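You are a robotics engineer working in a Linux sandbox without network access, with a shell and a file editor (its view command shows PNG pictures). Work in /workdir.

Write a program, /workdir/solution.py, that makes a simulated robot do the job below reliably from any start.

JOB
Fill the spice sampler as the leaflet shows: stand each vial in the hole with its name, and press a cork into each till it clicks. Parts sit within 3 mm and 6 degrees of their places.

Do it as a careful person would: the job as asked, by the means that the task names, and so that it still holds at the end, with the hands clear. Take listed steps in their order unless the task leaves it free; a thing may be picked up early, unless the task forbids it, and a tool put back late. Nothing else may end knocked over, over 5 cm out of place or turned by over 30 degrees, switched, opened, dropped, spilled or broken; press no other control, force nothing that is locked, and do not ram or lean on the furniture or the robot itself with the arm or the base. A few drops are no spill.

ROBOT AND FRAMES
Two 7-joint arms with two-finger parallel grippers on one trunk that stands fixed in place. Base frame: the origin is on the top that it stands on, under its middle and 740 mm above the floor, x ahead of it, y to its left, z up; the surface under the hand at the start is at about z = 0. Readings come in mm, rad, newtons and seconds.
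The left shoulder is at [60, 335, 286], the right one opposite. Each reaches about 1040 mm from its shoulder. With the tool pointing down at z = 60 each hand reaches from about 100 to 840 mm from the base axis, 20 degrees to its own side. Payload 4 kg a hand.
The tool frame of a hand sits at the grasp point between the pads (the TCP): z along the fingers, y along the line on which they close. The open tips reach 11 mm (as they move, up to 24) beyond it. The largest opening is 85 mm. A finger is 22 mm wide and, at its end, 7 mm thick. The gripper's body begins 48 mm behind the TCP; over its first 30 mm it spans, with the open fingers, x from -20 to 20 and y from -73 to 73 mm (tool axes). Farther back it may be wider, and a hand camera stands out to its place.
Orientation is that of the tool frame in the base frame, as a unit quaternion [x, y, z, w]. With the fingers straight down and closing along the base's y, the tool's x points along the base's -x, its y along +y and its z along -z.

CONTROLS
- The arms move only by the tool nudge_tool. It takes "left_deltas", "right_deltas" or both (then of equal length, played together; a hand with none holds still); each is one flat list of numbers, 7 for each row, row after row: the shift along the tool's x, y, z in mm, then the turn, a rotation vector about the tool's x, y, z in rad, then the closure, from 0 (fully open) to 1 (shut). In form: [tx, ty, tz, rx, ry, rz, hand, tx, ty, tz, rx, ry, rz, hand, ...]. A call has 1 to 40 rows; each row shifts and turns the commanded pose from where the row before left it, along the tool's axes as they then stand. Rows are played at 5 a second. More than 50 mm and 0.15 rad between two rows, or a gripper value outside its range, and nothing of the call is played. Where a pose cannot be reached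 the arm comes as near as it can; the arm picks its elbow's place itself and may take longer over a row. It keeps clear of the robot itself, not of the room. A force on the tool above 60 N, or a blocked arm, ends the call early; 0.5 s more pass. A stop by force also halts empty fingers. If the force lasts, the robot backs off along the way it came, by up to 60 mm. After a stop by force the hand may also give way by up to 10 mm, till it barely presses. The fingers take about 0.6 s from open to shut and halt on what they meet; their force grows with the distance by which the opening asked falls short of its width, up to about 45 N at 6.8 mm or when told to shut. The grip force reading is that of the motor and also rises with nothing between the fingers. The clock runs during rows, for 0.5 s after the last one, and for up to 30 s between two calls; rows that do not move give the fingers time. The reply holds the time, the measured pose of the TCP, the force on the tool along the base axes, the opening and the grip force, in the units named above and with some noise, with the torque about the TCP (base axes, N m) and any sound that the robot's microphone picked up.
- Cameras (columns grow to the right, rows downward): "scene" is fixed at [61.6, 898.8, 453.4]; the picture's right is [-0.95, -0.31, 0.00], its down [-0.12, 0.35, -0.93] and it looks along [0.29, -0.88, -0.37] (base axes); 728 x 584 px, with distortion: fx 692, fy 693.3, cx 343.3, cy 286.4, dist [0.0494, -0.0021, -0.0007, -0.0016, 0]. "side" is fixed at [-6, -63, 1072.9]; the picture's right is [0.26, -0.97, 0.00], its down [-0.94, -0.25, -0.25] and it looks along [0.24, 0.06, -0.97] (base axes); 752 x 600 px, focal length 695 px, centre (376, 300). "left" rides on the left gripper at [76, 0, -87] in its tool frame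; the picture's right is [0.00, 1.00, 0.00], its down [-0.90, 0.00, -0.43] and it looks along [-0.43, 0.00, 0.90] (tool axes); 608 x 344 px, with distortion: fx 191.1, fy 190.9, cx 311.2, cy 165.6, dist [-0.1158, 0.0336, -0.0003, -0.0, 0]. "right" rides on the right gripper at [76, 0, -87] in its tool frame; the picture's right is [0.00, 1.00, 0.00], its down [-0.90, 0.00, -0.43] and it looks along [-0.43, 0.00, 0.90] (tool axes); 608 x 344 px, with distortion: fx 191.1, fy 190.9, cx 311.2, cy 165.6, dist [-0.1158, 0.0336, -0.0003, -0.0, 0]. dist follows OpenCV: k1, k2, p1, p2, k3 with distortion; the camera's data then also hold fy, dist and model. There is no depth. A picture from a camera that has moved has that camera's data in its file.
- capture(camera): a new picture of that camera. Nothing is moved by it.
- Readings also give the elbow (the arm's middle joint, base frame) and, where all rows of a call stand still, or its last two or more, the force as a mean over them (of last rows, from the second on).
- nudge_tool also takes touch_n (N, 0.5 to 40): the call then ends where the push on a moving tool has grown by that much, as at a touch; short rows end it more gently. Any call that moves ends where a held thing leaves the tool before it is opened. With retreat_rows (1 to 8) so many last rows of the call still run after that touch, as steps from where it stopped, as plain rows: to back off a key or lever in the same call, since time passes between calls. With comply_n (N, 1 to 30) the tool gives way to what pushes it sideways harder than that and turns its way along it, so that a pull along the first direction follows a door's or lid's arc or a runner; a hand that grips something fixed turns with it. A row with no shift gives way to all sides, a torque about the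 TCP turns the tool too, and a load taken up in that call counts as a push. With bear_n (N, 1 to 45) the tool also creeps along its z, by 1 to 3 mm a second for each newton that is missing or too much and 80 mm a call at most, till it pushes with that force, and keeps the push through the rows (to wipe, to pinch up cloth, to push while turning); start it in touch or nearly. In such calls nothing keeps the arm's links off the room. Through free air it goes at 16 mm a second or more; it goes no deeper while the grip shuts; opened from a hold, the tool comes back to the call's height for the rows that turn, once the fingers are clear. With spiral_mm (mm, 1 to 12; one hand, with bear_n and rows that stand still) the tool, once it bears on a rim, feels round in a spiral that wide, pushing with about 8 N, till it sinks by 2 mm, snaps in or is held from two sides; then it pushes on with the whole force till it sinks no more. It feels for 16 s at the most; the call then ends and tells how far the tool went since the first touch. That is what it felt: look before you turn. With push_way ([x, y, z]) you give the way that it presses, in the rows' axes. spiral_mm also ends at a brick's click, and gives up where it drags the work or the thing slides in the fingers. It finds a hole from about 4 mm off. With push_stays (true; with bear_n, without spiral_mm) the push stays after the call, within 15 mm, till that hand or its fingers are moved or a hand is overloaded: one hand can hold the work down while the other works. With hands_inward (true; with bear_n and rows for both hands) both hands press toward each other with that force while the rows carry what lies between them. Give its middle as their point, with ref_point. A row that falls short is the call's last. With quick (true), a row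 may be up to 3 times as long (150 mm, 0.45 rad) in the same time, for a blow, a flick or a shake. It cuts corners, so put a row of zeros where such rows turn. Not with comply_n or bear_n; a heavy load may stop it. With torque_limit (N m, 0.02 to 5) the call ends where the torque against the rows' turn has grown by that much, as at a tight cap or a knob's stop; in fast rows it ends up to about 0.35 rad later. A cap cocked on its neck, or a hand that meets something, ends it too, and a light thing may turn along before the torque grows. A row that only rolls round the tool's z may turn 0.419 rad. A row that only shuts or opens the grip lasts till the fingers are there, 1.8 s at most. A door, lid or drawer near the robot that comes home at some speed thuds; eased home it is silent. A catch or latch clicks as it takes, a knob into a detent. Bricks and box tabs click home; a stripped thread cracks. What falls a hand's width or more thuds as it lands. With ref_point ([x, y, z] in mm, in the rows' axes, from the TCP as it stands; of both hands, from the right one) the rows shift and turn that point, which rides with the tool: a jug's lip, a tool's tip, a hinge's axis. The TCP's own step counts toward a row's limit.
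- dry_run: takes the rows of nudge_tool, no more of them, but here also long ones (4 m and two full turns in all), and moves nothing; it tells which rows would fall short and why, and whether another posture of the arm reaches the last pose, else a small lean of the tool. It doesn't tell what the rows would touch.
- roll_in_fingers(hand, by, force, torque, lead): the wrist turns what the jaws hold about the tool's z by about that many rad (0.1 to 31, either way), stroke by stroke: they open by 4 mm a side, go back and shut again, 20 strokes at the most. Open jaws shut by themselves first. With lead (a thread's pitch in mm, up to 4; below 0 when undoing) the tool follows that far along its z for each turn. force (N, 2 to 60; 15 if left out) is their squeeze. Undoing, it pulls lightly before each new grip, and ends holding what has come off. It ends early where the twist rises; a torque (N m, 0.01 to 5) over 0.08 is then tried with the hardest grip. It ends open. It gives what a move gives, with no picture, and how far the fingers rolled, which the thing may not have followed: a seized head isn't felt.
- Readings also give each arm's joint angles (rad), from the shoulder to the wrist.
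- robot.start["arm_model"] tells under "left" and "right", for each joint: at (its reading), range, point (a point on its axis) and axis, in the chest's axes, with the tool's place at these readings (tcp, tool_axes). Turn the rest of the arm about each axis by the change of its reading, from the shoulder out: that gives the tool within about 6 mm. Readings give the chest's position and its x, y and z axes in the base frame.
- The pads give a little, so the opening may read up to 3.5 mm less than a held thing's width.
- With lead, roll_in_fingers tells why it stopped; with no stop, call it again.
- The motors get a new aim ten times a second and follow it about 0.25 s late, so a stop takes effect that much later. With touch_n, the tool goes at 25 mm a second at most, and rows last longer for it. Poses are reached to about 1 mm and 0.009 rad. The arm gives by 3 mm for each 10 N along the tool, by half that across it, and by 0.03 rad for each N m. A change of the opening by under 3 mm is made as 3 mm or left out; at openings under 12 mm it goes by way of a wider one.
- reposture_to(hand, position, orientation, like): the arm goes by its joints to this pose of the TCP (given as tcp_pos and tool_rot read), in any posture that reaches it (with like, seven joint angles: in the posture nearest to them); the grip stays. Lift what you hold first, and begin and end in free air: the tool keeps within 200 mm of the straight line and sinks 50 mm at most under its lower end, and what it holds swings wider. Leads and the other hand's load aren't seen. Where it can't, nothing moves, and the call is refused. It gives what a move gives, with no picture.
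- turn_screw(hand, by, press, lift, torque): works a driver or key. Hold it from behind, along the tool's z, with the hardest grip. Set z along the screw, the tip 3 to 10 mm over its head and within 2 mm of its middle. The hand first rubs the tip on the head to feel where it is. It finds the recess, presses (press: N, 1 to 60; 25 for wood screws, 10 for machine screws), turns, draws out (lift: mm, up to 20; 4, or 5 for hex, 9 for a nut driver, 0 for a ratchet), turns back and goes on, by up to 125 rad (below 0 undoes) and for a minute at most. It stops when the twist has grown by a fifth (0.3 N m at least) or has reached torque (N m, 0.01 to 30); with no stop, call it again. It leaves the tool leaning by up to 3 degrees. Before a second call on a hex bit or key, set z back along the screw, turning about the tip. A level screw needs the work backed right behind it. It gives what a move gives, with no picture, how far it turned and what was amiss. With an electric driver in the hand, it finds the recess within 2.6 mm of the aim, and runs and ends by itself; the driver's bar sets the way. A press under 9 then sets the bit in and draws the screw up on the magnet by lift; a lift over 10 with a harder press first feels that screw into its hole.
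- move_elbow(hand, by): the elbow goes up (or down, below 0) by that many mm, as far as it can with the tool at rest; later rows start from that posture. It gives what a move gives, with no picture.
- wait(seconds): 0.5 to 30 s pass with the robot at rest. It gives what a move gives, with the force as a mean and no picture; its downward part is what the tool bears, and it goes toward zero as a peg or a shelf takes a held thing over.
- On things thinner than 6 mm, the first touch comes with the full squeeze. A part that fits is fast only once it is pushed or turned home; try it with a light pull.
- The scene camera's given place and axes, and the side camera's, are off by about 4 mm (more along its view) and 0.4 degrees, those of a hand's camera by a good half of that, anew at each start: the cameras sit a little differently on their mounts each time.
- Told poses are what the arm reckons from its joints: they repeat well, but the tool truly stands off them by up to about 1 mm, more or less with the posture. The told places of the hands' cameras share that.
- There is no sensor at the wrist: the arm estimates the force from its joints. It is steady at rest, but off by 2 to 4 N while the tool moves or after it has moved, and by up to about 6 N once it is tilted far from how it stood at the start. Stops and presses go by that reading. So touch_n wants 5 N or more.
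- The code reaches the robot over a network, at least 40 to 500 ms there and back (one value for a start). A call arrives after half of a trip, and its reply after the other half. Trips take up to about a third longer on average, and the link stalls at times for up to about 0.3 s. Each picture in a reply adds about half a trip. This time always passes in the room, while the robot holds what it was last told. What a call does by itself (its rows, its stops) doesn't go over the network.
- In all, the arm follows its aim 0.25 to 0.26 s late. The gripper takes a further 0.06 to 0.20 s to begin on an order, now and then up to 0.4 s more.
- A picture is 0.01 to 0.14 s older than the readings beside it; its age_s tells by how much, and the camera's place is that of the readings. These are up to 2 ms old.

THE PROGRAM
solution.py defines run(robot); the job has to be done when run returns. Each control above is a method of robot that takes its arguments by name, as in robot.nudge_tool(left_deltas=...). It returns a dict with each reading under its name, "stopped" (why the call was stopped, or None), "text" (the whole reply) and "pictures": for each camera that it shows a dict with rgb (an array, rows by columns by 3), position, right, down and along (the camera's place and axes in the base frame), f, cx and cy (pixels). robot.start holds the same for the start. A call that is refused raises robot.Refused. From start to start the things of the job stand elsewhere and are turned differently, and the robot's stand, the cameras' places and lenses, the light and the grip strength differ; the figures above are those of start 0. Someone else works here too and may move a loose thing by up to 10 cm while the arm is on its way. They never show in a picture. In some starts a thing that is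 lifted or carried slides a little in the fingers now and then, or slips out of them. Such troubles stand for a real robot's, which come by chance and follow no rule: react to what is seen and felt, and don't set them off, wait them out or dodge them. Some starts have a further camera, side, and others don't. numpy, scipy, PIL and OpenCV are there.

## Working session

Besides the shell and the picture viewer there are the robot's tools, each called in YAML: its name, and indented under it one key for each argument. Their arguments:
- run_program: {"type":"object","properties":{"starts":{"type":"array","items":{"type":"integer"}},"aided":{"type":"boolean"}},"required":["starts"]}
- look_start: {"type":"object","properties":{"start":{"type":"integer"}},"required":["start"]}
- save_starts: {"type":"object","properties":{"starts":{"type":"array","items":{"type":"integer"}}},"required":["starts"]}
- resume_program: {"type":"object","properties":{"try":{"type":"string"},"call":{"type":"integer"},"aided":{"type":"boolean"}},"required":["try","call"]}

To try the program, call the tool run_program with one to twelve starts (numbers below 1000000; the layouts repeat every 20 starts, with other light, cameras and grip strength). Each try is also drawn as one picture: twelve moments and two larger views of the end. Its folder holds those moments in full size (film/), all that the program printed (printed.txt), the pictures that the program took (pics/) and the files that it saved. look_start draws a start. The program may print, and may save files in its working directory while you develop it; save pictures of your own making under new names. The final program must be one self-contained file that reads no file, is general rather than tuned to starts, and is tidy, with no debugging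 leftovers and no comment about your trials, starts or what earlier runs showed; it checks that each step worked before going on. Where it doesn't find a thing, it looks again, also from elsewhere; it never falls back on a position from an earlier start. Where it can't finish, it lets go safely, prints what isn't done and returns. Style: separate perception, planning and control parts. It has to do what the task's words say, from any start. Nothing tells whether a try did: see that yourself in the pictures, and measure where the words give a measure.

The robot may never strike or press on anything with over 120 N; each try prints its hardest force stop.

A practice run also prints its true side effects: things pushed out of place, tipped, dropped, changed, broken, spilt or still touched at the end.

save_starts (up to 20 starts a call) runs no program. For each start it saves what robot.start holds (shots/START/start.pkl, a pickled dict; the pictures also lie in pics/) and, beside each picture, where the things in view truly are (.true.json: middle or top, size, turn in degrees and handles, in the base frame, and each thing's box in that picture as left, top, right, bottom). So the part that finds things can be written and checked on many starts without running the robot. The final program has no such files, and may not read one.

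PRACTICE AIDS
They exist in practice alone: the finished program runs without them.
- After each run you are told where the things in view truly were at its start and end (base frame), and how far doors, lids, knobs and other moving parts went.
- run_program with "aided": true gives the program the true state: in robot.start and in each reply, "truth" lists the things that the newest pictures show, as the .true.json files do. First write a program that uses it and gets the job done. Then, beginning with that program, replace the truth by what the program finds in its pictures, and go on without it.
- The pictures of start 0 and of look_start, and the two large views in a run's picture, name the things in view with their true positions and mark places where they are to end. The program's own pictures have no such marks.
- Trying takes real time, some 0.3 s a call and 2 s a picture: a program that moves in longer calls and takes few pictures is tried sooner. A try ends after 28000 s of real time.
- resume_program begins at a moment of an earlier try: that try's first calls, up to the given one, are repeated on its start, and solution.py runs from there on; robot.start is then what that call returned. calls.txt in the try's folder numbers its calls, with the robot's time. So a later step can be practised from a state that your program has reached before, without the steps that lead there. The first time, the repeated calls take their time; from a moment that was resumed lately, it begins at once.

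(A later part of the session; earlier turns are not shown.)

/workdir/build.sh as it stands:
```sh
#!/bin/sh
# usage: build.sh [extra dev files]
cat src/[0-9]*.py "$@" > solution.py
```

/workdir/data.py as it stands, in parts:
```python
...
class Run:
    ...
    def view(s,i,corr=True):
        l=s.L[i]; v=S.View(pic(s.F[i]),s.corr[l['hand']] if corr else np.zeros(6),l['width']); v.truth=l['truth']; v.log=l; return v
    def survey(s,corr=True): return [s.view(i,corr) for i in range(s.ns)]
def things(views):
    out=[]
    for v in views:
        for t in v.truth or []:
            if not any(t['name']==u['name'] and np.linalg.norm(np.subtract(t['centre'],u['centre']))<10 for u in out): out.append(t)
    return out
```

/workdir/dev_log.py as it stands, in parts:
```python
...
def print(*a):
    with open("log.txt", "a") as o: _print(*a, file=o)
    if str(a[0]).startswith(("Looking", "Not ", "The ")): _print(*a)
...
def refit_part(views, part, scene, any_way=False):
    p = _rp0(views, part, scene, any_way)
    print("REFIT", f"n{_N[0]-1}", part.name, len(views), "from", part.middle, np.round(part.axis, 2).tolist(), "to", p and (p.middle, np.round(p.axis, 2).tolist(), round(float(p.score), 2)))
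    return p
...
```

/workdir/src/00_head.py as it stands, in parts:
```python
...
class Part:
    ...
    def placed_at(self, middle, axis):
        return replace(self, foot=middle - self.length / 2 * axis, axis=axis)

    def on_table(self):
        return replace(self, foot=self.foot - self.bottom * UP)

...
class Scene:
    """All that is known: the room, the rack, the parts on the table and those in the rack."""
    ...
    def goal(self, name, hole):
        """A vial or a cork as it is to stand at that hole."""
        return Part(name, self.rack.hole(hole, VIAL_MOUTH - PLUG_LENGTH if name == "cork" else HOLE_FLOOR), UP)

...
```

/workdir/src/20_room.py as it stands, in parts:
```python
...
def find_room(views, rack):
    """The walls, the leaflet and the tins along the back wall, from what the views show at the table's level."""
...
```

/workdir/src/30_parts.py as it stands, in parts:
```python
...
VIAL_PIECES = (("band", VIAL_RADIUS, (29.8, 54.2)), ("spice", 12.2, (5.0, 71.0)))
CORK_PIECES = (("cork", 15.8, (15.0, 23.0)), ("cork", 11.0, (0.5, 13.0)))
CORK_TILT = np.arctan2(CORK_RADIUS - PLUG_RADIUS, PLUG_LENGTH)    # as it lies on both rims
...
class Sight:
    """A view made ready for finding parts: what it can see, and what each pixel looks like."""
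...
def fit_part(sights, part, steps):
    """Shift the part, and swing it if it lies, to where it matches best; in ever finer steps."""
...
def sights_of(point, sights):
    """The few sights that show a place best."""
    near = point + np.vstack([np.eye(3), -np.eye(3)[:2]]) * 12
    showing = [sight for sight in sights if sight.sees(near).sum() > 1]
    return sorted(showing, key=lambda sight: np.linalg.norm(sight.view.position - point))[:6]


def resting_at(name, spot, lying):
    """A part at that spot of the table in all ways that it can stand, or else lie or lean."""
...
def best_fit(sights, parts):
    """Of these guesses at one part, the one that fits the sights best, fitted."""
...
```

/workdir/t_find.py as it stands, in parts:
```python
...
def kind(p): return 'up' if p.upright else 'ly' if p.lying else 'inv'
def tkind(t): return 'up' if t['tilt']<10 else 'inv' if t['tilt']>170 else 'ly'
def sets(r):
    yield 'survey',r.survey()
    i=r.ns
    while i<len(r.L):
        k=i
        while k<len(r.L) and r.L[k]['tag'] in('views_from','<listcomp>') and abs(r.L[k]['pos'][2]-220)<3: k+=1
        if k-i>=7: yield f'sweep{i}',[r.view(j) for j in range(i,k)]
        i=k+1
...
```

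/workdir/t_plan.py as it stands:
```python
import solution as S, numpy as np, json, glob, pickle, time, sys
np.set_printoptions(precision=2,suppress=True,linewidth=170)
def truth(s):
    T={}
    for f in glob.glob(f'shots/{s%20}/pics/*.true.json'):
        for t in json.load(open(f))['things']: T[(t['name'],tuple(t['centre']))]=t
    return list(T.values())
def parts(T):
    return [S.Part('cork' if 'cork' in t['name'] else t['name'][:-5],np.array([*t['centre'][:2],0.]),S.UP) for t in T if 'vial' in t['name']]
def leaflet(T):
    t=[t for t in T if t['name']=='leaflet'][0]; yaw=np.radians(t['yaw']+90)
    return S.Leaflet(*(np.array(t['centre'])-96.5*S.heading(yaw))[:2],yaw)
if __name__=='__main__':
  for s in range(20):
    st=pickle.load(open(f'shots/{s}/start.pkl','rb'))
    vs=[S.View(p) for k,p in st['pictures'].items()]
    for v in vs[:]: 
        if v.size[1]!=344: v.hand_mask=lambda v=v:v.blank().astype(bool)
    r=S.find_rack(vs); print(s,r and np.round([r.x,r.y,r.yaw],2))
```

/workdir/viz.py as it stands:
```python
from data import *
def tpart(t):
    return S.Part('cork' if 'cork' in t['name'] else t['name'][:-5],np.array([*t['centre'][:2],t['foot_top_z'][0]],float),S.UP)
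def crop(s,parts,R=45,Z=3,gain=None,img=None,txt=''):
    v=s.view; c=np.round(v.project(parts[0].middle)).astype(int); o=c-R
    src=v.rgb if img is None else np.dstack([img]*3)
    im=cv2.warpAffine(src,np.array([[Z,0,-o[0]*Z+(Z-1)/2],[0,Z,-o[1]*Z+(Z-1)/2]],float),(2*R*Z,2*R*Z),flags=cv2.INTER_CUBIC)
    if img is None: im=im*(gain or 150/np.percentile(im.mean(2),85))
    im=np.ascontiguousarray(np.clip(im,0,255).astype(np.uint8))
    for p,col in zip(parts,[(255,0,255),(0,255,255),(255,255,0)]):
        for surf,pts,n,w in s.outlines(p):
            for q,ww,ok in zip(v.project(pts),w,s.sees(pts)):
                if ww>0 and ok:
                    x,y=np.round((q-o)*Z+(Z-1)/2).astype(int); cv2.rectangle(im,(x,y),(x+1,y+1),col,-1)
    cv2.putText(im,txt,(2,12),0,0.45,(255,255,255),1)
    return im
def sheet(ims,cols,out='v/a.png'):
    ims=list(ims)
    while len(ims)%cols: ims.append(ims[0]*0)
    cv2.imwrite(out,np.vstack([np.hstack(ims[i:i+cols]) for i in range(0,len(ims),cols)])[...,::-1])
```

```bash
cd /workdir && cat > t_close.py <<'EOF'
from viz import *
import sys,time
from t_find import kind,tkind
ims=[]
for d in sys.argv[1:]:
    r=Run(d); room=S.find_room(r.survey(),r.rack); sc=S.Scene(room,r.rack)
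    idx=[i for i,l in enumerate(r.L) if i>50 and abs(l['pos'][2]-125)<3]
    groups=[]
    for i in idx:
        v=r.view(i); p=v.position; spot=(p+(-0.14)*0)[:2]
        ax=np.array(r.L[i]['axes']); fwd=-ax[:,0]; spot=p[:2]+fwd[:2]*0.14*(p[2])
        if groups and np.linalg.norm(groups[-1][0]-spot)<12: groups[-1][1].append(v)
        else: groups.append((spot,[v]))
    for spot,vs in groups:
        T=[t for t in things(vs) if 'vial' in t['name']]
        if not T: continue
        t=min(T,key=lambda t:np.linalg.norm(t['centre'][:2]-spot))
        if np.linalg.norm(t['centre'][:2]-spot)>15: print('no truth',spot); continue
        g=tpart(t); g=g.placed_at(np.array(t['centre'])+[3,-3,0],S.UP).on_table()
        t0=time.time(); p=S.refit_part(vs,g,sc,True); dt=time.time()-t0
        print(d[5:],t['name'],len(vs),np.array(t['centre']),'tilt',t['tilt'],'->',p and (kind(p),'%.0f'%np.degrees(np.arccos(p.axis[2])),'e',(p.middle-t['centre']).round(1),'s%.2f'%p.score),'%.1fs'%dt,flush=True)
        if p:
            for v in vs[:2]: ims.append(crop(S.Sight(v,sc),[p],R=40,Z=2,txt=f'{d[14:]} {p.name} {t["tilt"]:.0f}'))
sheet(ims,10)
EOF
export OMP_NUM_THREADS=1; sh build.sh; python t_close.py runs/009_*
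```

```text
009_start10 cardamom vial 3 [487. -62.  15.] tilt 90 -> ('ly', '90', 'e', array([-0.5,  1.2,  0. ]), 's0.39') 0.4s
009_start10 hibiscus vial 3 [344. 298.  15.] tilt 90 -> ('ly', '90', 'e', array([-0.8,  0.2,  0. ]), 's0.48') 0.4s
009_start10 cinnamon vial 3 [330. 451.  15.] tilt 90 -> ('ly', '90', 'e', array([-1. ,  0.2,  0. ]), 's0.62') 0.4s
009_start10 vial cork 3 [ 478. -198.   15.] tilt 70 -> ('up', '0', 'e', array([ 0.8,  0.5, -2.5]), 's0.46') 0.3s
009_start10 vial cork 3 [ 361. -378.   15.] tilt 70 -> ('up', '0', 'e', array([ 0.2,  0.8, -2.5]), 's0.44') 0.3s
009_start10 vial cork 3 [ 386. -286.   15.] tilt 70 -> ('up', '0', 'e', array([-0.2,  0.2, -2.5]), 's0.43') 0.3s
009_start10 vial cork 3 [142. -79.  13.] tilt 180 -> ('inv', '180', 'e', array([-0.2, -0.5, -0.5]), 's0.70') 0.3s
009_start10 vial cork 3 [ 412. -380.   15.] tilt 70 -> ('up', '0', 'e', array([ 0.8,  1. , -2.5]), 's0.45') 0.3s
009_start12 cinnamon vial 3 [487. 174.  15.] tilt 90 -> ('ly', '90', 'e', array([-0.2, -0.8,  0. ]), 's0.48') 0.4s
009_start12 vial cork 2 [ 172. -118.   13.] tilt 180 -> ('inv', '180', 'e', array([ 1. ,  1. , -0.5]), 's0.65') 0.2s
009_start12 vial cork 2 [ 311. -345.   13.] tilt 180 -> ('inv', '180', 'e', array([ 1.5, -1. , -0.5]), 's0.67') 0.2s
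009_start12 vial cork 3 [206. -52.  15.] tilt 70 -> ('up', '0', 'e', array([ 1.8,  1. , -2.5]), 's0.45') 0.3s
009_start12 vial cork 3 [ 490. -372.   15.] tilt 70 -> ('up', '0', 'e', array([ 1.5, -2.2, -2.5]), 's0.37') 0.3s
009_start12 vial cork 3 [ 478. -216.   16.] tilt 90 -> ('up', '0', 'e', array([ 1.8,  0. , -3.5]), 's0.39') 0.3s
009_start12 vial cork 3 [ 465. -351.   15.] tilt 70 -> ('up', '0', 'e', array([ 2. , -0.2, -2.5]), 's0.39') 0.3s
009_start13 fennel vial 3 [382.  75.  15.] tilt 90 -> ('ly', '90', 'e', array([-0.5,  1. ,  0. ]), 's0.40') 0.4s
009_start13 cacao vial 3 [423. 436.  15.] tilt 90 -> ('ly', '90', 'e', array([0. , 0.5, 0. ]), 's0.52') 0.4s
009_start13 cinnamon vial 3 [359.  13.  15.] tilt 90 -> ('ly', '90', 'e', array([-0.2,  1. ,  0. ]), 's0.47') 0.4s
009_start13 chilli vial 3 [395. 362.  15.] tilt 90 -> ('ly', '90', 'e', array([-0.2,  1. ,  0. ]), 's0.51') 0.4s
009_start13 vial cork 3 [ 317. -259.   13.] tilt 180 -> ('inv', '180', 'e', array([-0.8,  0.2, -0.5]), 's0.66') 0.3s
009_start13 vial cork 3 [ 511. -324.   13.] tilt 180 -> ('inv', '180', 'e', array([ 0. , -0.5, -0.5]), 's0.64') 0.3s
009_start13 vial cork 1 [ 312. -381.   16.] tilt 90 -> ('ly', '72', 'e', array([-1. ,  0.5, -0.9]), 's0.46') 0.1s
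009_start13 vial cork 3 [428.  33.  13.] tilt 180 -> ('inv', '180', 'e', array([-0.2,  1. , -0.5]), 's0.61') 0.3s
009_start15 fennel vial 2 [235. 155.  15.] tilt 90 -> ('ly', '90', 'e', array([-0.7, -1.2,  0. ]), 's0.40') 0.3s
009_start15 cacao vial 3 [364.  99.  15.] tilt 90 -> ('ly', '90', 'e', array([-1., -1.,  0.]), 's0.48') 0.4s
009_start15 hibiscus vial 3 [312. 121.  15.] tilt 90 -> ('ly', '90', 'e', array([-1. , -1.2,  0. ]), 's0.41') 0.4s
009_start15 vial cork 3 [342.  18.  13.] tilt 180 -> ('inv', '180', 'e', array([-1. , -1.8, -0.5]), 's0.63') 0.3s
009_start15 vial cork 3 [ 338. -366.   16.] tilt 90 -> ('up', '0', 'e', array([-0.2,  0.8, -3.5]), 's0.44') 0.3s
009_start15 vial cork 3 [ 346. -197.   13.] tilt 180 -> ('inv', '180', 'e', array([ 0. , -0.5, -0.5]), 's0.70') 0.3s
009_start15 vial cork 3 [ 350. -483.   13.] tilt 180 -> ('inv', '180', 'e', array([-1. ,  0.2, -0.5]), 's0.69') 0.3s
009_start17 cardamom vial 3 [ 470. -279.   15.] tilt 90 -> ('ly', '90', 'e', array([ 0.5, -1. ,  0. ]), 's0.29') 0.4s
009_start17 pea flower vial 3 [500. 262.  15.] tilt 90 -> ('ly', '90', 'e', array([-1.2, -1. ,  0. ]), 's0.49') 0.4s
009_start17 vial cork 3 [ 313. -382.   16.] tilt 90 -> ('up', '0', 'e', array([ 0.5, -0.5, -3.5]), 's0.33') 0.3s
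009_start17 vial cork 3 [ 339. -339.   15.] tilt 70 -> ('up', '0', 'e', array([ 0.5, -1. , -2.5]), 's0.42') 0.3s
009_start17 vial cork 3 [213. -65.  15.] tilt 70 -> ('up', '0', 'e', array([ 1.5,  0.5, -2.5]), 's0.43') 0.3s
009_start17 vial cork 3 [ 427. -384.   13.] tilt 180 -> ('inv', '180', 'e', array([ 0.2, -1. , -0.5]), 's0.62') 0.3s
009_start19 cacao vial 3 [404. 426.  15.] tilt 90 -> ('ly', '90', 'e', array([ 0.2, -2. ,  0. ]), 's0.54') 0.4s
009_start19 vial cork 3 [423. -20.  13.] tilt 180 -> ('inv', '180', 'e', array([-1. ,  0.2, -0.5]), 's0.66') 0.3s
009_start19 vial cork 3 [374. -86.  15.] tilt 70 -> ('up', '0', 'e', array([-0.8,  0.8, -2.5]), 's0.47') 0.3s
009_start19 vial cork 3 [ 347. -223.   15.] tilt 70 -> ('up', '0', 'e', array([ 0. ,  1. , -2.5]), 's0.46') 0.3s
009_start19 vial cork 3 [ 397. -192.   16.] tilt 90 -> ('up', '0', 'e', array([-1. , -1.2, -3.5]), 's0.44') 0.3s
```

View /workdir/v/a.png

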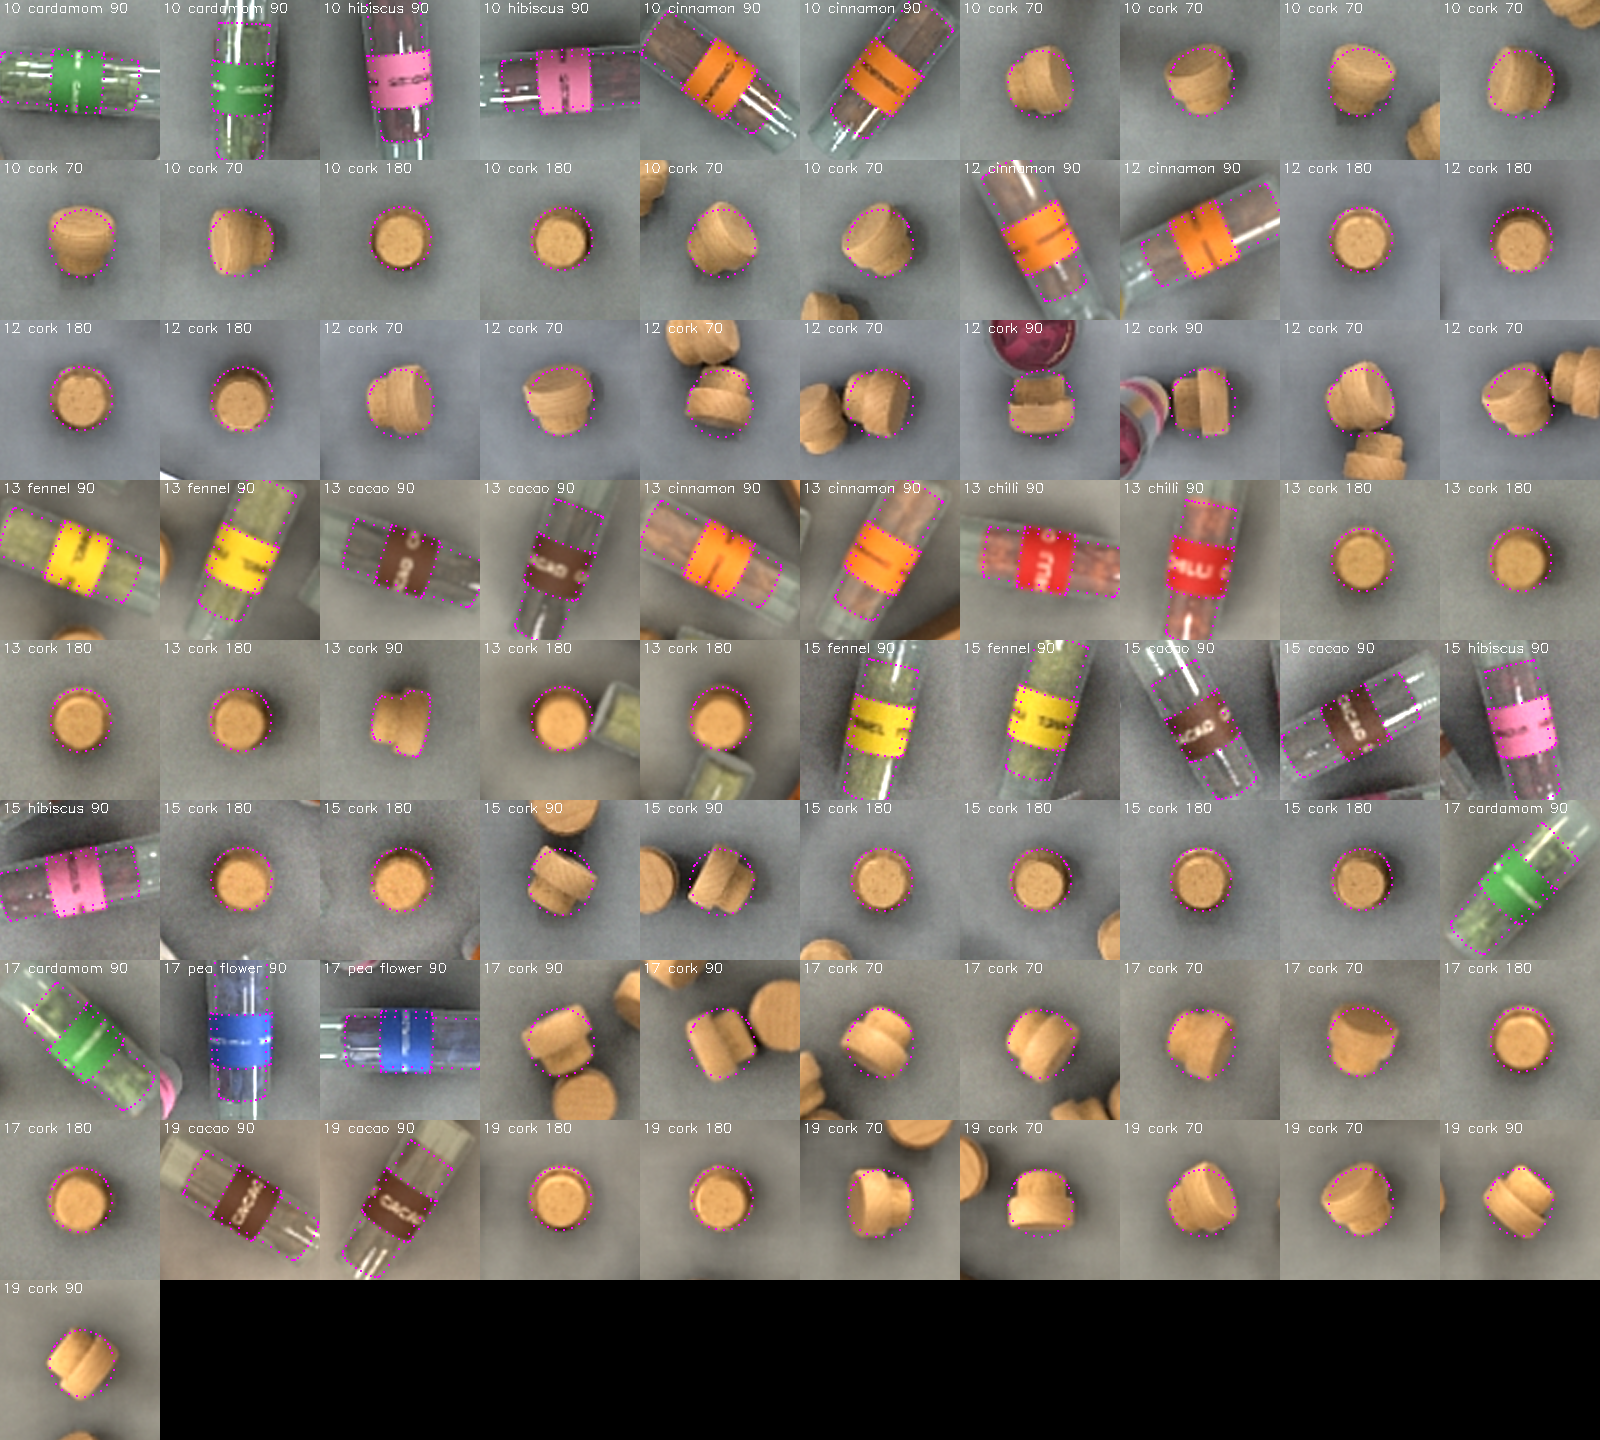

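```bash
cd /workdir && cat > t_cork.py <<'EOF'
from viz import *
import sys,time,pickle,os
from t_find import kind,tkind
cases=[]
for d in sorted(glob.glob('runs/009_*')):
    r=Run(d); room=S.find_room(r.survey(),r.rack); sc=S.Scene(room,r.rack)
    idx=[i for i,l in enumerate(r.L) if i>50 and abs(l['pos'][2]-125)<3]
    groups=[]
    for i in idx:
        v=r.view(i); p=v.position
        ax=np.array(r.L[i]['axes']); fwd=-ax[:,0]; spot=p[:2]+fwd[:2]*0.14*(p[2])
        if groups and np.linalg.norm(groups[-1][0]-spot)<12: groups[-1][1].append(v)
        else: groups.append((spot,[v]))
    for spot,vs in groups:
        ss=[S.Sight(v,sc) for v in vs]
        for t in things(vs):
            if 'cork' in t['name'] and np.linalg.norm(t['centre'][:2]-spot)<110 and t['centre'][2]<20:
                cases.append((ss,t))
print(len(cases))
def ev(tag):
    out={'up':[],'ly':[],'inv':[]}
    for ss,t in cases:
        c=np.array(t['centre'])+[2,-2,0]
        fam=[S.resting_at('cork',c,False)[:1],S.resting_at('cork',c,False)[1:],S.resting_at('cork',c,True)]
        out[tkind(t)].append([S.best_fit(ss,g).score for g in fam])
    print(tag)
    for k,j in (('up',0),('inv',1),('ly',2)):
        a=np.array(out[k]); ratio=a[:,j]/np.delete(a,j,1).max(1)
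        print('  ',k,len(a),'mean',a.mean(0),'ratio',np.sort(ratio)[:10],flush=True)
for pcs in [(("cork", 15.8, (15.0, 23.0)), ("cork", 11.0, (0.5, 13.0))),
            (("cork", 15.8, (15.0, 23.0)), ("cork", 11.0, (0.5, 18.0))),
            (("cork", 15.8, (14.0, 24.0)), ("cork", 11.5, (0.5, 18.0))),
            (("cork", 15.6, (13.5, 24.5)), ("cork", 11.5, (0.5, 18.0)))]:
    S.CORK_PIECES=pcs; ev(str(pcs))
EOF
export OMP_NUM_THREADS=1; python t_cork.py
```

```text
66
(('cork', 15.8, (15.0, 23.0)), ('cork', 11.0, (0.5, 13.0)))
   up 15 mean [0.57 0.43 0.44] ratio [1.08 1.14 1.24 1.25 1.25 1.25 1.26 1.26 1.27 1.31]
   inv 18 mean [0.5  0.64 0.42] ratio [1.08 1.1  1.12 1.13 1.14 1.18 1.22 1.23 1.23 1.26]
   ly 33 mean [0.43 0.38 0.47] ratio [0.87 0.93 0.97 0.98 0.99 0.99 0.99 1.   1.05 1.06]
(('cork', 15.8, (15.0, 23.0)), ('cork', 11.0, (0.5, 18.0)))
   up 15 mean [0.57 0.43 0.44] ratio [1.08 1.14 1.24 1.25 1.25 1.25 1.26 1.26 1.27 1.31]
   inv 18 mean [0.5  0.64 0.42] ratio [1.08 1.1  1.12 1.13 1.14 1.18 1.22 1.23 1.23 1.26]
   ly 33 mean [0.43 0.38 0.47] ratio [0.87 0.93 0.98 0.99 0.99 0.99 1.   1.   1.05 1.06]
(('cork', 15.8, (14.0, 24.0)), ('cork', 11.5, (0.5, 18.0)))
   up 15 mean [0.58 0.44 0.44] ratio [1.13 1.14 1.21 1.22 1.23 1.25 1.25 1.25 1.28 1.31]
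   inv 18 mean [0.48 0.65 0.41] ratio [1.15 1.16 1.21 1.21 1.23 1.26 1.31 1.32 1.33 1.34]
   ly 33 mean [0.43 0.38 0.52] ratio [1.01 1.05 1.05 1.07 1.07 1.1  1.12 1.12 1.13 1.15]
(('cork', 15.6, (13.5, 24.5)), ('cork', 11.5, (0.5, 18.0)))
   up 15 mean [0.57 0.43 0.43] ratio [1.08 1.19 1.22 1.22 1.23 1.24 1.26 1.26 1.28 1.3 ]
   inv 18 mean [0.49 0.65 0.41] ratio [1.12 1.14 1.17 1.18 1.2  1.23 1.26 1.27 1.27 1.31]
   ly 33 mean [0.42 0.38 0.53] ratio [1.04 1.06 1.06 1.1  1.11 1.11 1.13 1.16 1.16 1.17]
```

```bash
cd /workdir && cat t_fit.py; cat fake.py | head -80
```

```text
from viz import *
import sys,glob,time
CV=(((16,13,25),(11.8,0,13)),((15.8,14,23.5),(11.3,0,13)),((15.7,14.5,23.5),(11,0.5,13)),((15.6,14,24),(11,0.5,13)),((15.8,15,23),(11,0.5,13)))
VV=(((15,29.8,54.2),(11.8,4,71)),((15,29.8,54.2),(11.8,4,69)),((15,29.8,54.2),(11.8,4,73)),((15,29.8,54.2),(12.3,6,71)),((15,29.8,54.2),(11.3,6,71)),((15.2,29.5,54),(11.8,4,71)))
res={}; rng=np.random.default_rng(0)
for d in sorted(glob.glob('runs/00[78]_*')):
    r=Run(d); vs=r.survey(); sc=S.Scene(S.find_room(vs,r.rack),r.rack)
    for i,l in enumerate(r.L):
        if l['tag'] not in('check_place','pick'): continue
        v=r.view(i); p=P(l['part']); T=[tpart(t) for t in v.truth if 'vial' in t['name']]
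        T=[t for t in T if t.name==p.name and np.linalg.norm(t.foot-p.foot)<6]
        if not T: continue
        s=S.Sight(v,sc); t=T[0]; t0=S.replace(t,foot=t.foot+np.r_[rng.normal(0,1,2),0])
        for pc in CV if t.is_cork else VV:
            if t.is_cork: S.CORK_PIECES=tuple(('cork',r,(a,b)) for r,a,b in pc)
            else: S.VIAL_PIECES=tuple((n,r,(a,b)) for n,(r,a,b) in zip(('band','spice'),pc))
            f=S.fit_part([s],t0,(2,1,.5,.25,.125))
            A=np.array(l['axes']); e=f.foot-t.foot; pitch=np.degrees(np.arctan2(A[2,0],-A[2,2]))
            res.setdefault(pc,{}).setdefault(('pick' if l['tag']=='pick' else 'hover' if l['pos'][2]>120 else 'low',bool(pitch<-20)),[]).append([e@S.unit(A[:,0]*(1,1,0)),e@A[:,1],f.score])
for pc,R in res.items():
    print(pc,'\n   ','  '.join('%s%s %s±%s'%(k[0],'*'*k[1],np.mean(R[k],0)[[0,2]],np.std(R[k],0)[0].round(2)) for k in sorted(R)))
"""Kinematic stand-in for the robot, to test planning and job logic offline."""
import solution as S, numpy as np, pickle, sys, time
from scipy.spatial.transform import Rotation as Rot
from t_plan import truth, parts, leaflet
np.set_printoptions(precision=2,suppress=True,linewidth=170)
RACK={0:(335,60),1:(285,110),2:(335,10),3:(335,-40),4:(335,-90),5:(285,-90),6:(285,60),7:(335,-40),8:(235,10),9:(335,-40),10:(335,-40),11:(335,60),12:(335,-90),13:(285,60),14:(235,-40),15:(235,-90),16:(235,-40),17:(335,-40),18:(285,10),19:(285,60)}
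NAMES=tuple(S.NAME_TINTS)
class Fake:
    class Refused(Exception): pass
    def __init__(s,n,slip,seed):
        s.start=pickle.load(open(f'shots/{n}/start.pkl','rb')); T=truth(n)
        s.parts=parts(T); s.rack=S.Rack(*RACK[n],0.,NAMES); wall=s.rack.y-555; back=s.rack.x+410
        s.room=S.Room(wall,back,wall+1215,leaflet(T),(((back-110,wall,0),(back,wall+232,145)),))
        s.k={h:S.Kinematics(s.start['arm_model'][h],s.start['chest position']) for h in S.HANDS}
        s.q={h:np.array(s.start[h+'_joint angles']) for h in S.HANDS}
        s.p={h:np.array(s.start[h+'_tcp_pos']) for h in S.HANDS}; s.R={h:Rot.from_quat(s.start[h+'_tool_rot']).as_matrix() for h in S.HANDS}
        s.w={h:85. for h in S.HANDS}; s.held={h:None for h in S.HANDS}; s.t=0; s.slip=slip; s.rng=np.random.default_rng(seed); s.picks=0; s.resets=0; s.log=[]; s.drops=0
    def reply(s,stopped=None,text=''):
        d={'stopped':stopped,'text':text}
        for h in S.HANDS: d.update({h+'_tcp_pos':s.p[h],h+'_tool_rot':Rot.from_matrix(s.R[h]).as_quat(),h+'_width':s.w[h],h+'_joint angles':s.q[h]})
        return d
    def dry_run(s,**k): return {'text':'ok'}
    def track(s,h):
        k=s.k[h]; q=s.q[h]
        for _ in range(3):
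            tcp,ax,P,A=k.chain(q); J=np.vstack([np.cross(A,tcp-P).T/1000,A.T]); e=np.append((s.p[h]-tcp)/1000,S.rotvec(s.R[h]@ax.T))
            q=q+J.T@np.linalg.solve(J@J.T+1e-5*np.eye(6),e)
        s.q[h]=q
    def reposture_to(s,hand,position,like,orientation):
        s.resets+=1; s.q[hand]=np.array(like); s.p[hand]=np.array(position); s.R[hand]=Rot.from_quat(orientation).as_matrix(); return s.reply()
    def drop(s,h):
        p=s.held[h].moved(s.p[h],s.R[h]); s.held[h]=None; s.w[h]=0; s.drops+=1
        sc=S.Scene(s.room,s.rack,s.parts,[]); ob=S.Obstacles(sc)
        while True:
            c=p.middle+s.rng.normal(0,60,3); kind=s.rng.choice(3,p=[.3,.4,.3] if p.is_cork else [.15,.85,0])
            ax=[S.UP,S.heading(s.rng.uniform(0,7)),-S.UP][kind]
            q=S.Part(p.name,c-ax*p.length/2,ax).on_table()
            if ob.distances(S.part_points(q)).min()>1 and c[0]>0: break
        s.parts.append(q); s.log.append(f'DROP {q.name} {q.middle} {q.axis}')
    def nudge_tool(s,touch_n=None,bear_n=None,**k):
        h='left' if 'left_deltas' in k else 'right'; rows=np.reshape(k[h+'_deltas'],(-1,7)); assert len(rows)<=40
        s.t+=.5
        if bear_n: return s.reply(text='heard: snap')
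        for r in rows:
            assert np.linalg.norm(r[:3])<=50 and np.linalg.norm(r[3:6])<=.15,r
            s.t+=.2
            s.p[h]=s.p[h]+s.R[h]@r[:3]; s.R[h]=s.R[h]@Rot.from_rotvec(r[3:6]).as_matrix(); s.track(h)
            if r[6]==1 and s.w[h]>35:
                g=s.p[h]+s.R[h][:,2]*13; s.w[h]=0
                for p in s.parts:
                    if np.linalg.norm(p.point(S.GRIP_HEIGHT[p.is_cork])-g)<14:
                        s.parts.remove(p); s.held[h]=p.seen_from(s.p[h],s.R[h]); s.w[h]=2*p.radius; s.picks+=1
                        s.log.append(f'{h[0]} {p.name[:4]} {np.degrees(np.arctan2(s.R[h][2,0],-s.R[h][2,2])):.0f}'); break
            elif r[6]<1:
                s.w[h]=85*(1-r[6])
                if s.held[h]:
                    p=s.held[h].moved(s.p[h],s.R[h]); s.held[h]=None
                    if p.bottom<4: p=p.on_table(); s.log.append('(table)')
                    s.parts.append(p)
            if s.held[h]:
                p=s.held[h].moved(s.p[h],s.R[h])
                if p.bottom>100 and not touch_n and s.rng.random()<s.slip/15: s.drop(h); return s.reply('left')
                inr=abs(p.foot[0]-s.rack.x)<3 and abs(p.foot[1]-s.rack.y)<150
                if touch_n and p.bottom<((84.5 if p.is_cork else 8.5) if inr else 0.5): return s.reply('touch')
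            elif touch_n and s.w[h]==0 and s.p[h][2]<134: return s.reply('touch')
        return s.reply()
def play(n,slip=0,seed=0):
    f=Fake(n,slip,seed)
    S.Arm.look=lambda a:type('V',(),{'corrected':lambda v,c:v})()
    S.find_rack=lambda v:f.rack; S.find_room=lambda v,r:f.room; S.calibrate=lambda v,r,c:(r,c,1); S.read_labels=lambda v,r:NAMES
    def fp(v,sc):
        sc.loose=[S.replace(p) for p in f.parts if p.bottom<4]; sc.placed=[S.replace(p) for p in f.parts if p.bottom>=4]
    S.find_parts=fp; S.refit_part=lambda v,p,sc:p; S.refit_held=lambda v,h,*a:h; S.refit_rack=lambda v,r,m:r; S.covered=lambda *a:None
    t=time.time(); S.run(f)
    print(n,'placed',sum(p.bottom>4 for p in f.parts),'picks',f.picks,'drops',f.drops,'resets',f.resets,'sim %.0f cpu %.0f'%(f.t,time.time()-t),'|',', '.join(f.log),f.q['left'],f.q['right'],flush=True)
if __name__=='__main__':
    for n in sys.argv[3:]: play(int(n),float(sys.argv[1]),int(sys.argv[2])+int(n))
```

```bash
cd /workdir && sed -i 's/^CV=.*/CV=(((15.8,15,23),(11,0.5,13)),((15.6,13.5,24.5),(11.5,0.5,18)),((15.7,14,24),(11.3,0.5,18)),((15.6,14,24),(11.2,0.5,18)),((15.4,13.7,24.3),(11.3,0.5,18)))/; s/^VV=.*/VV=(((15,29.8,54.2),(12.2,5,71)),)/' t_fit.py && export OMP_NUM_THREADS=1 && time python t_fit.py
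```

```text
((15, 29.8, 54.2), (12.2, 5, 71)) 
    hover [-0.01  0.32]±0.76  hover* [-0.25  0.49]±1.13  low [0.28 0.39]±0.7  low* [-0.26  0.49]±1.26  pick [0.2  0.38]±0.68  pick* [-0.63  0.48]±1.38
((15.8, 15, 23), (11, 0.5, 13)) 
    hover [0.05 0.49]±0.61  hover* [0.23 0.53]±1.86  low [-0.08  0.48]±0.67  low* [-0.24  0.43]±1.58  pick [0.02 0.39]±0.7  pick* [0.57 0.41]±1.64
((15.6, 13.5, 24.5), (11.5, 0.5, 18)) 
    hover [0.13 0.5 ]±0.62  hover* [0.39 0.55]±2.03  low [0.44 0.49]±0.8  low* [0.28 0.49]±2.23  pick [0.42 0.4 ]±0.84  pick* [0.3  0.47]±2.13
((15.7, 14, 24), (11.3, 0.5, 18)) 
    hover [0.08 0.5 ]±0.64  hover* [0.28 0.55]±2.03  low [0.27 0.49]±0.8  low* [0.12 0.48]±2.1  pick [0.39 0.41]±0.77  pick* [0.51 0.45]±2.07
((15.6, 14, 24), (11.2, 0.5, 18)) 
    hover [0.11 0.49]±0.6  hover* [0.31 0.55]±1.83  low [0.31 0.49]±0.73  low* [0.41 0.48]±1.99  pick [0.36 0.41]±0.77  pick* [0.74 0.45]±2.02
((15.4, 13.7, 24.3), (11.3, 0.5, 18)) 
    hover [0.19 0.48]±0.63  hover* [0.34 0.54]±1.97  low [0.36 0.49]±0.73  low* [0.76 0.49]±1.95  pick [0.37 0.41]±0.77  pick* [0.6  0.46]±2.16
real	0m24.310s
user	0m23.991s
sys	0m0.232s
```

```bash
cd /workdir && python - <<'EOF'
import re
s=open('src/30_parts.py').read()
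s=s.replace('CORK_PIECES = (("cork", 15.8, (15.0, 23.0)), ("cork", 11.0, (0.5, 13.0)))','CORK_PIECES = (("cork", 15.6, (14.0, 24.0)), ("cork", 11.2, (0.5, 18.0)))')
open('src/30_parts.py','w').write(s)
EOF
sh build.sh; cat > t_hole.py <<'EOF'
from viz import *
from t_find import sets
import sys
ims=[]
for d in sorted(glob.glob('runs/00[78]_*')):
    r=Run(d); room=None
    for tag,vs in sets(r):
        if tag=='survey': continue
        room=room or S.find_room(r.survey(),r.rack); sc=S.Scene(room,r.rack); ss=[S.Sight(v,sc) for v in vs]
        T=[t for t in things(vs) if 'vial' in t['name'] and 'cork' not in t['name'] and abs(t['foot_top_z'][0]-8)<2]
        row=[]
        for h,n in enumerate(r.rack.names):
            near=S.sights_of(sc.goal(n,h).middle,ss); p=S.fit_part(near,sc.goal(n,h),(0.5,))
            row.append('%s%.2f'%('*' if any(tpart(t).name==n for t in T) else ' ',p.score))
            if len(ims)<42 and row[-1][0]=='*': ims+= [crop(s,[p],R=30,Z=3,txt=f'{n} {p.score:.2f}') for s in near[:3]]
        print(d,tag,row)
sheet(ims,9)
EOF
export OMP_NUM_THREADS=1; python t_hole.py
```

```text
runs/007_start0 sweep55 ['*-0.01', '*-0.02', '*-0.03', '*0.10', '*0.04', '*0.03', '*0.11']
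runs/007_start8 sweep18 [' 0.08', ' 0.09', ' 0.12', ' 0.04', ' 0.06', ' 0.09', ' 0.07']
runs/007_start8 sweep75 ['*0.03', '*-0.01', '*-0.04', '*0.04', '*-0.01', '*0.01', '*0.17']
runs/008_start1 sweep42 ['*0.12', '*0.01', '*0.07', '*0.10', '*0.03', '*0.23', ' 0.08']
runs/008_start2 sweep49 ['*0.15', '*-0.01', '*0.05', '*0.13', '*0.04', '*0.11', '*0.15']
runs/008_start3 sweep57 ['*0.10', '*0.01', '*0.08', '*0.15', '*0.02', '*0.11', '*0.15']
runs/008_start5 sweep53 ['*0.10', '*-0.02', '*0.01', '*0.04', '*0.06', '*0.24', '*0.13']
```

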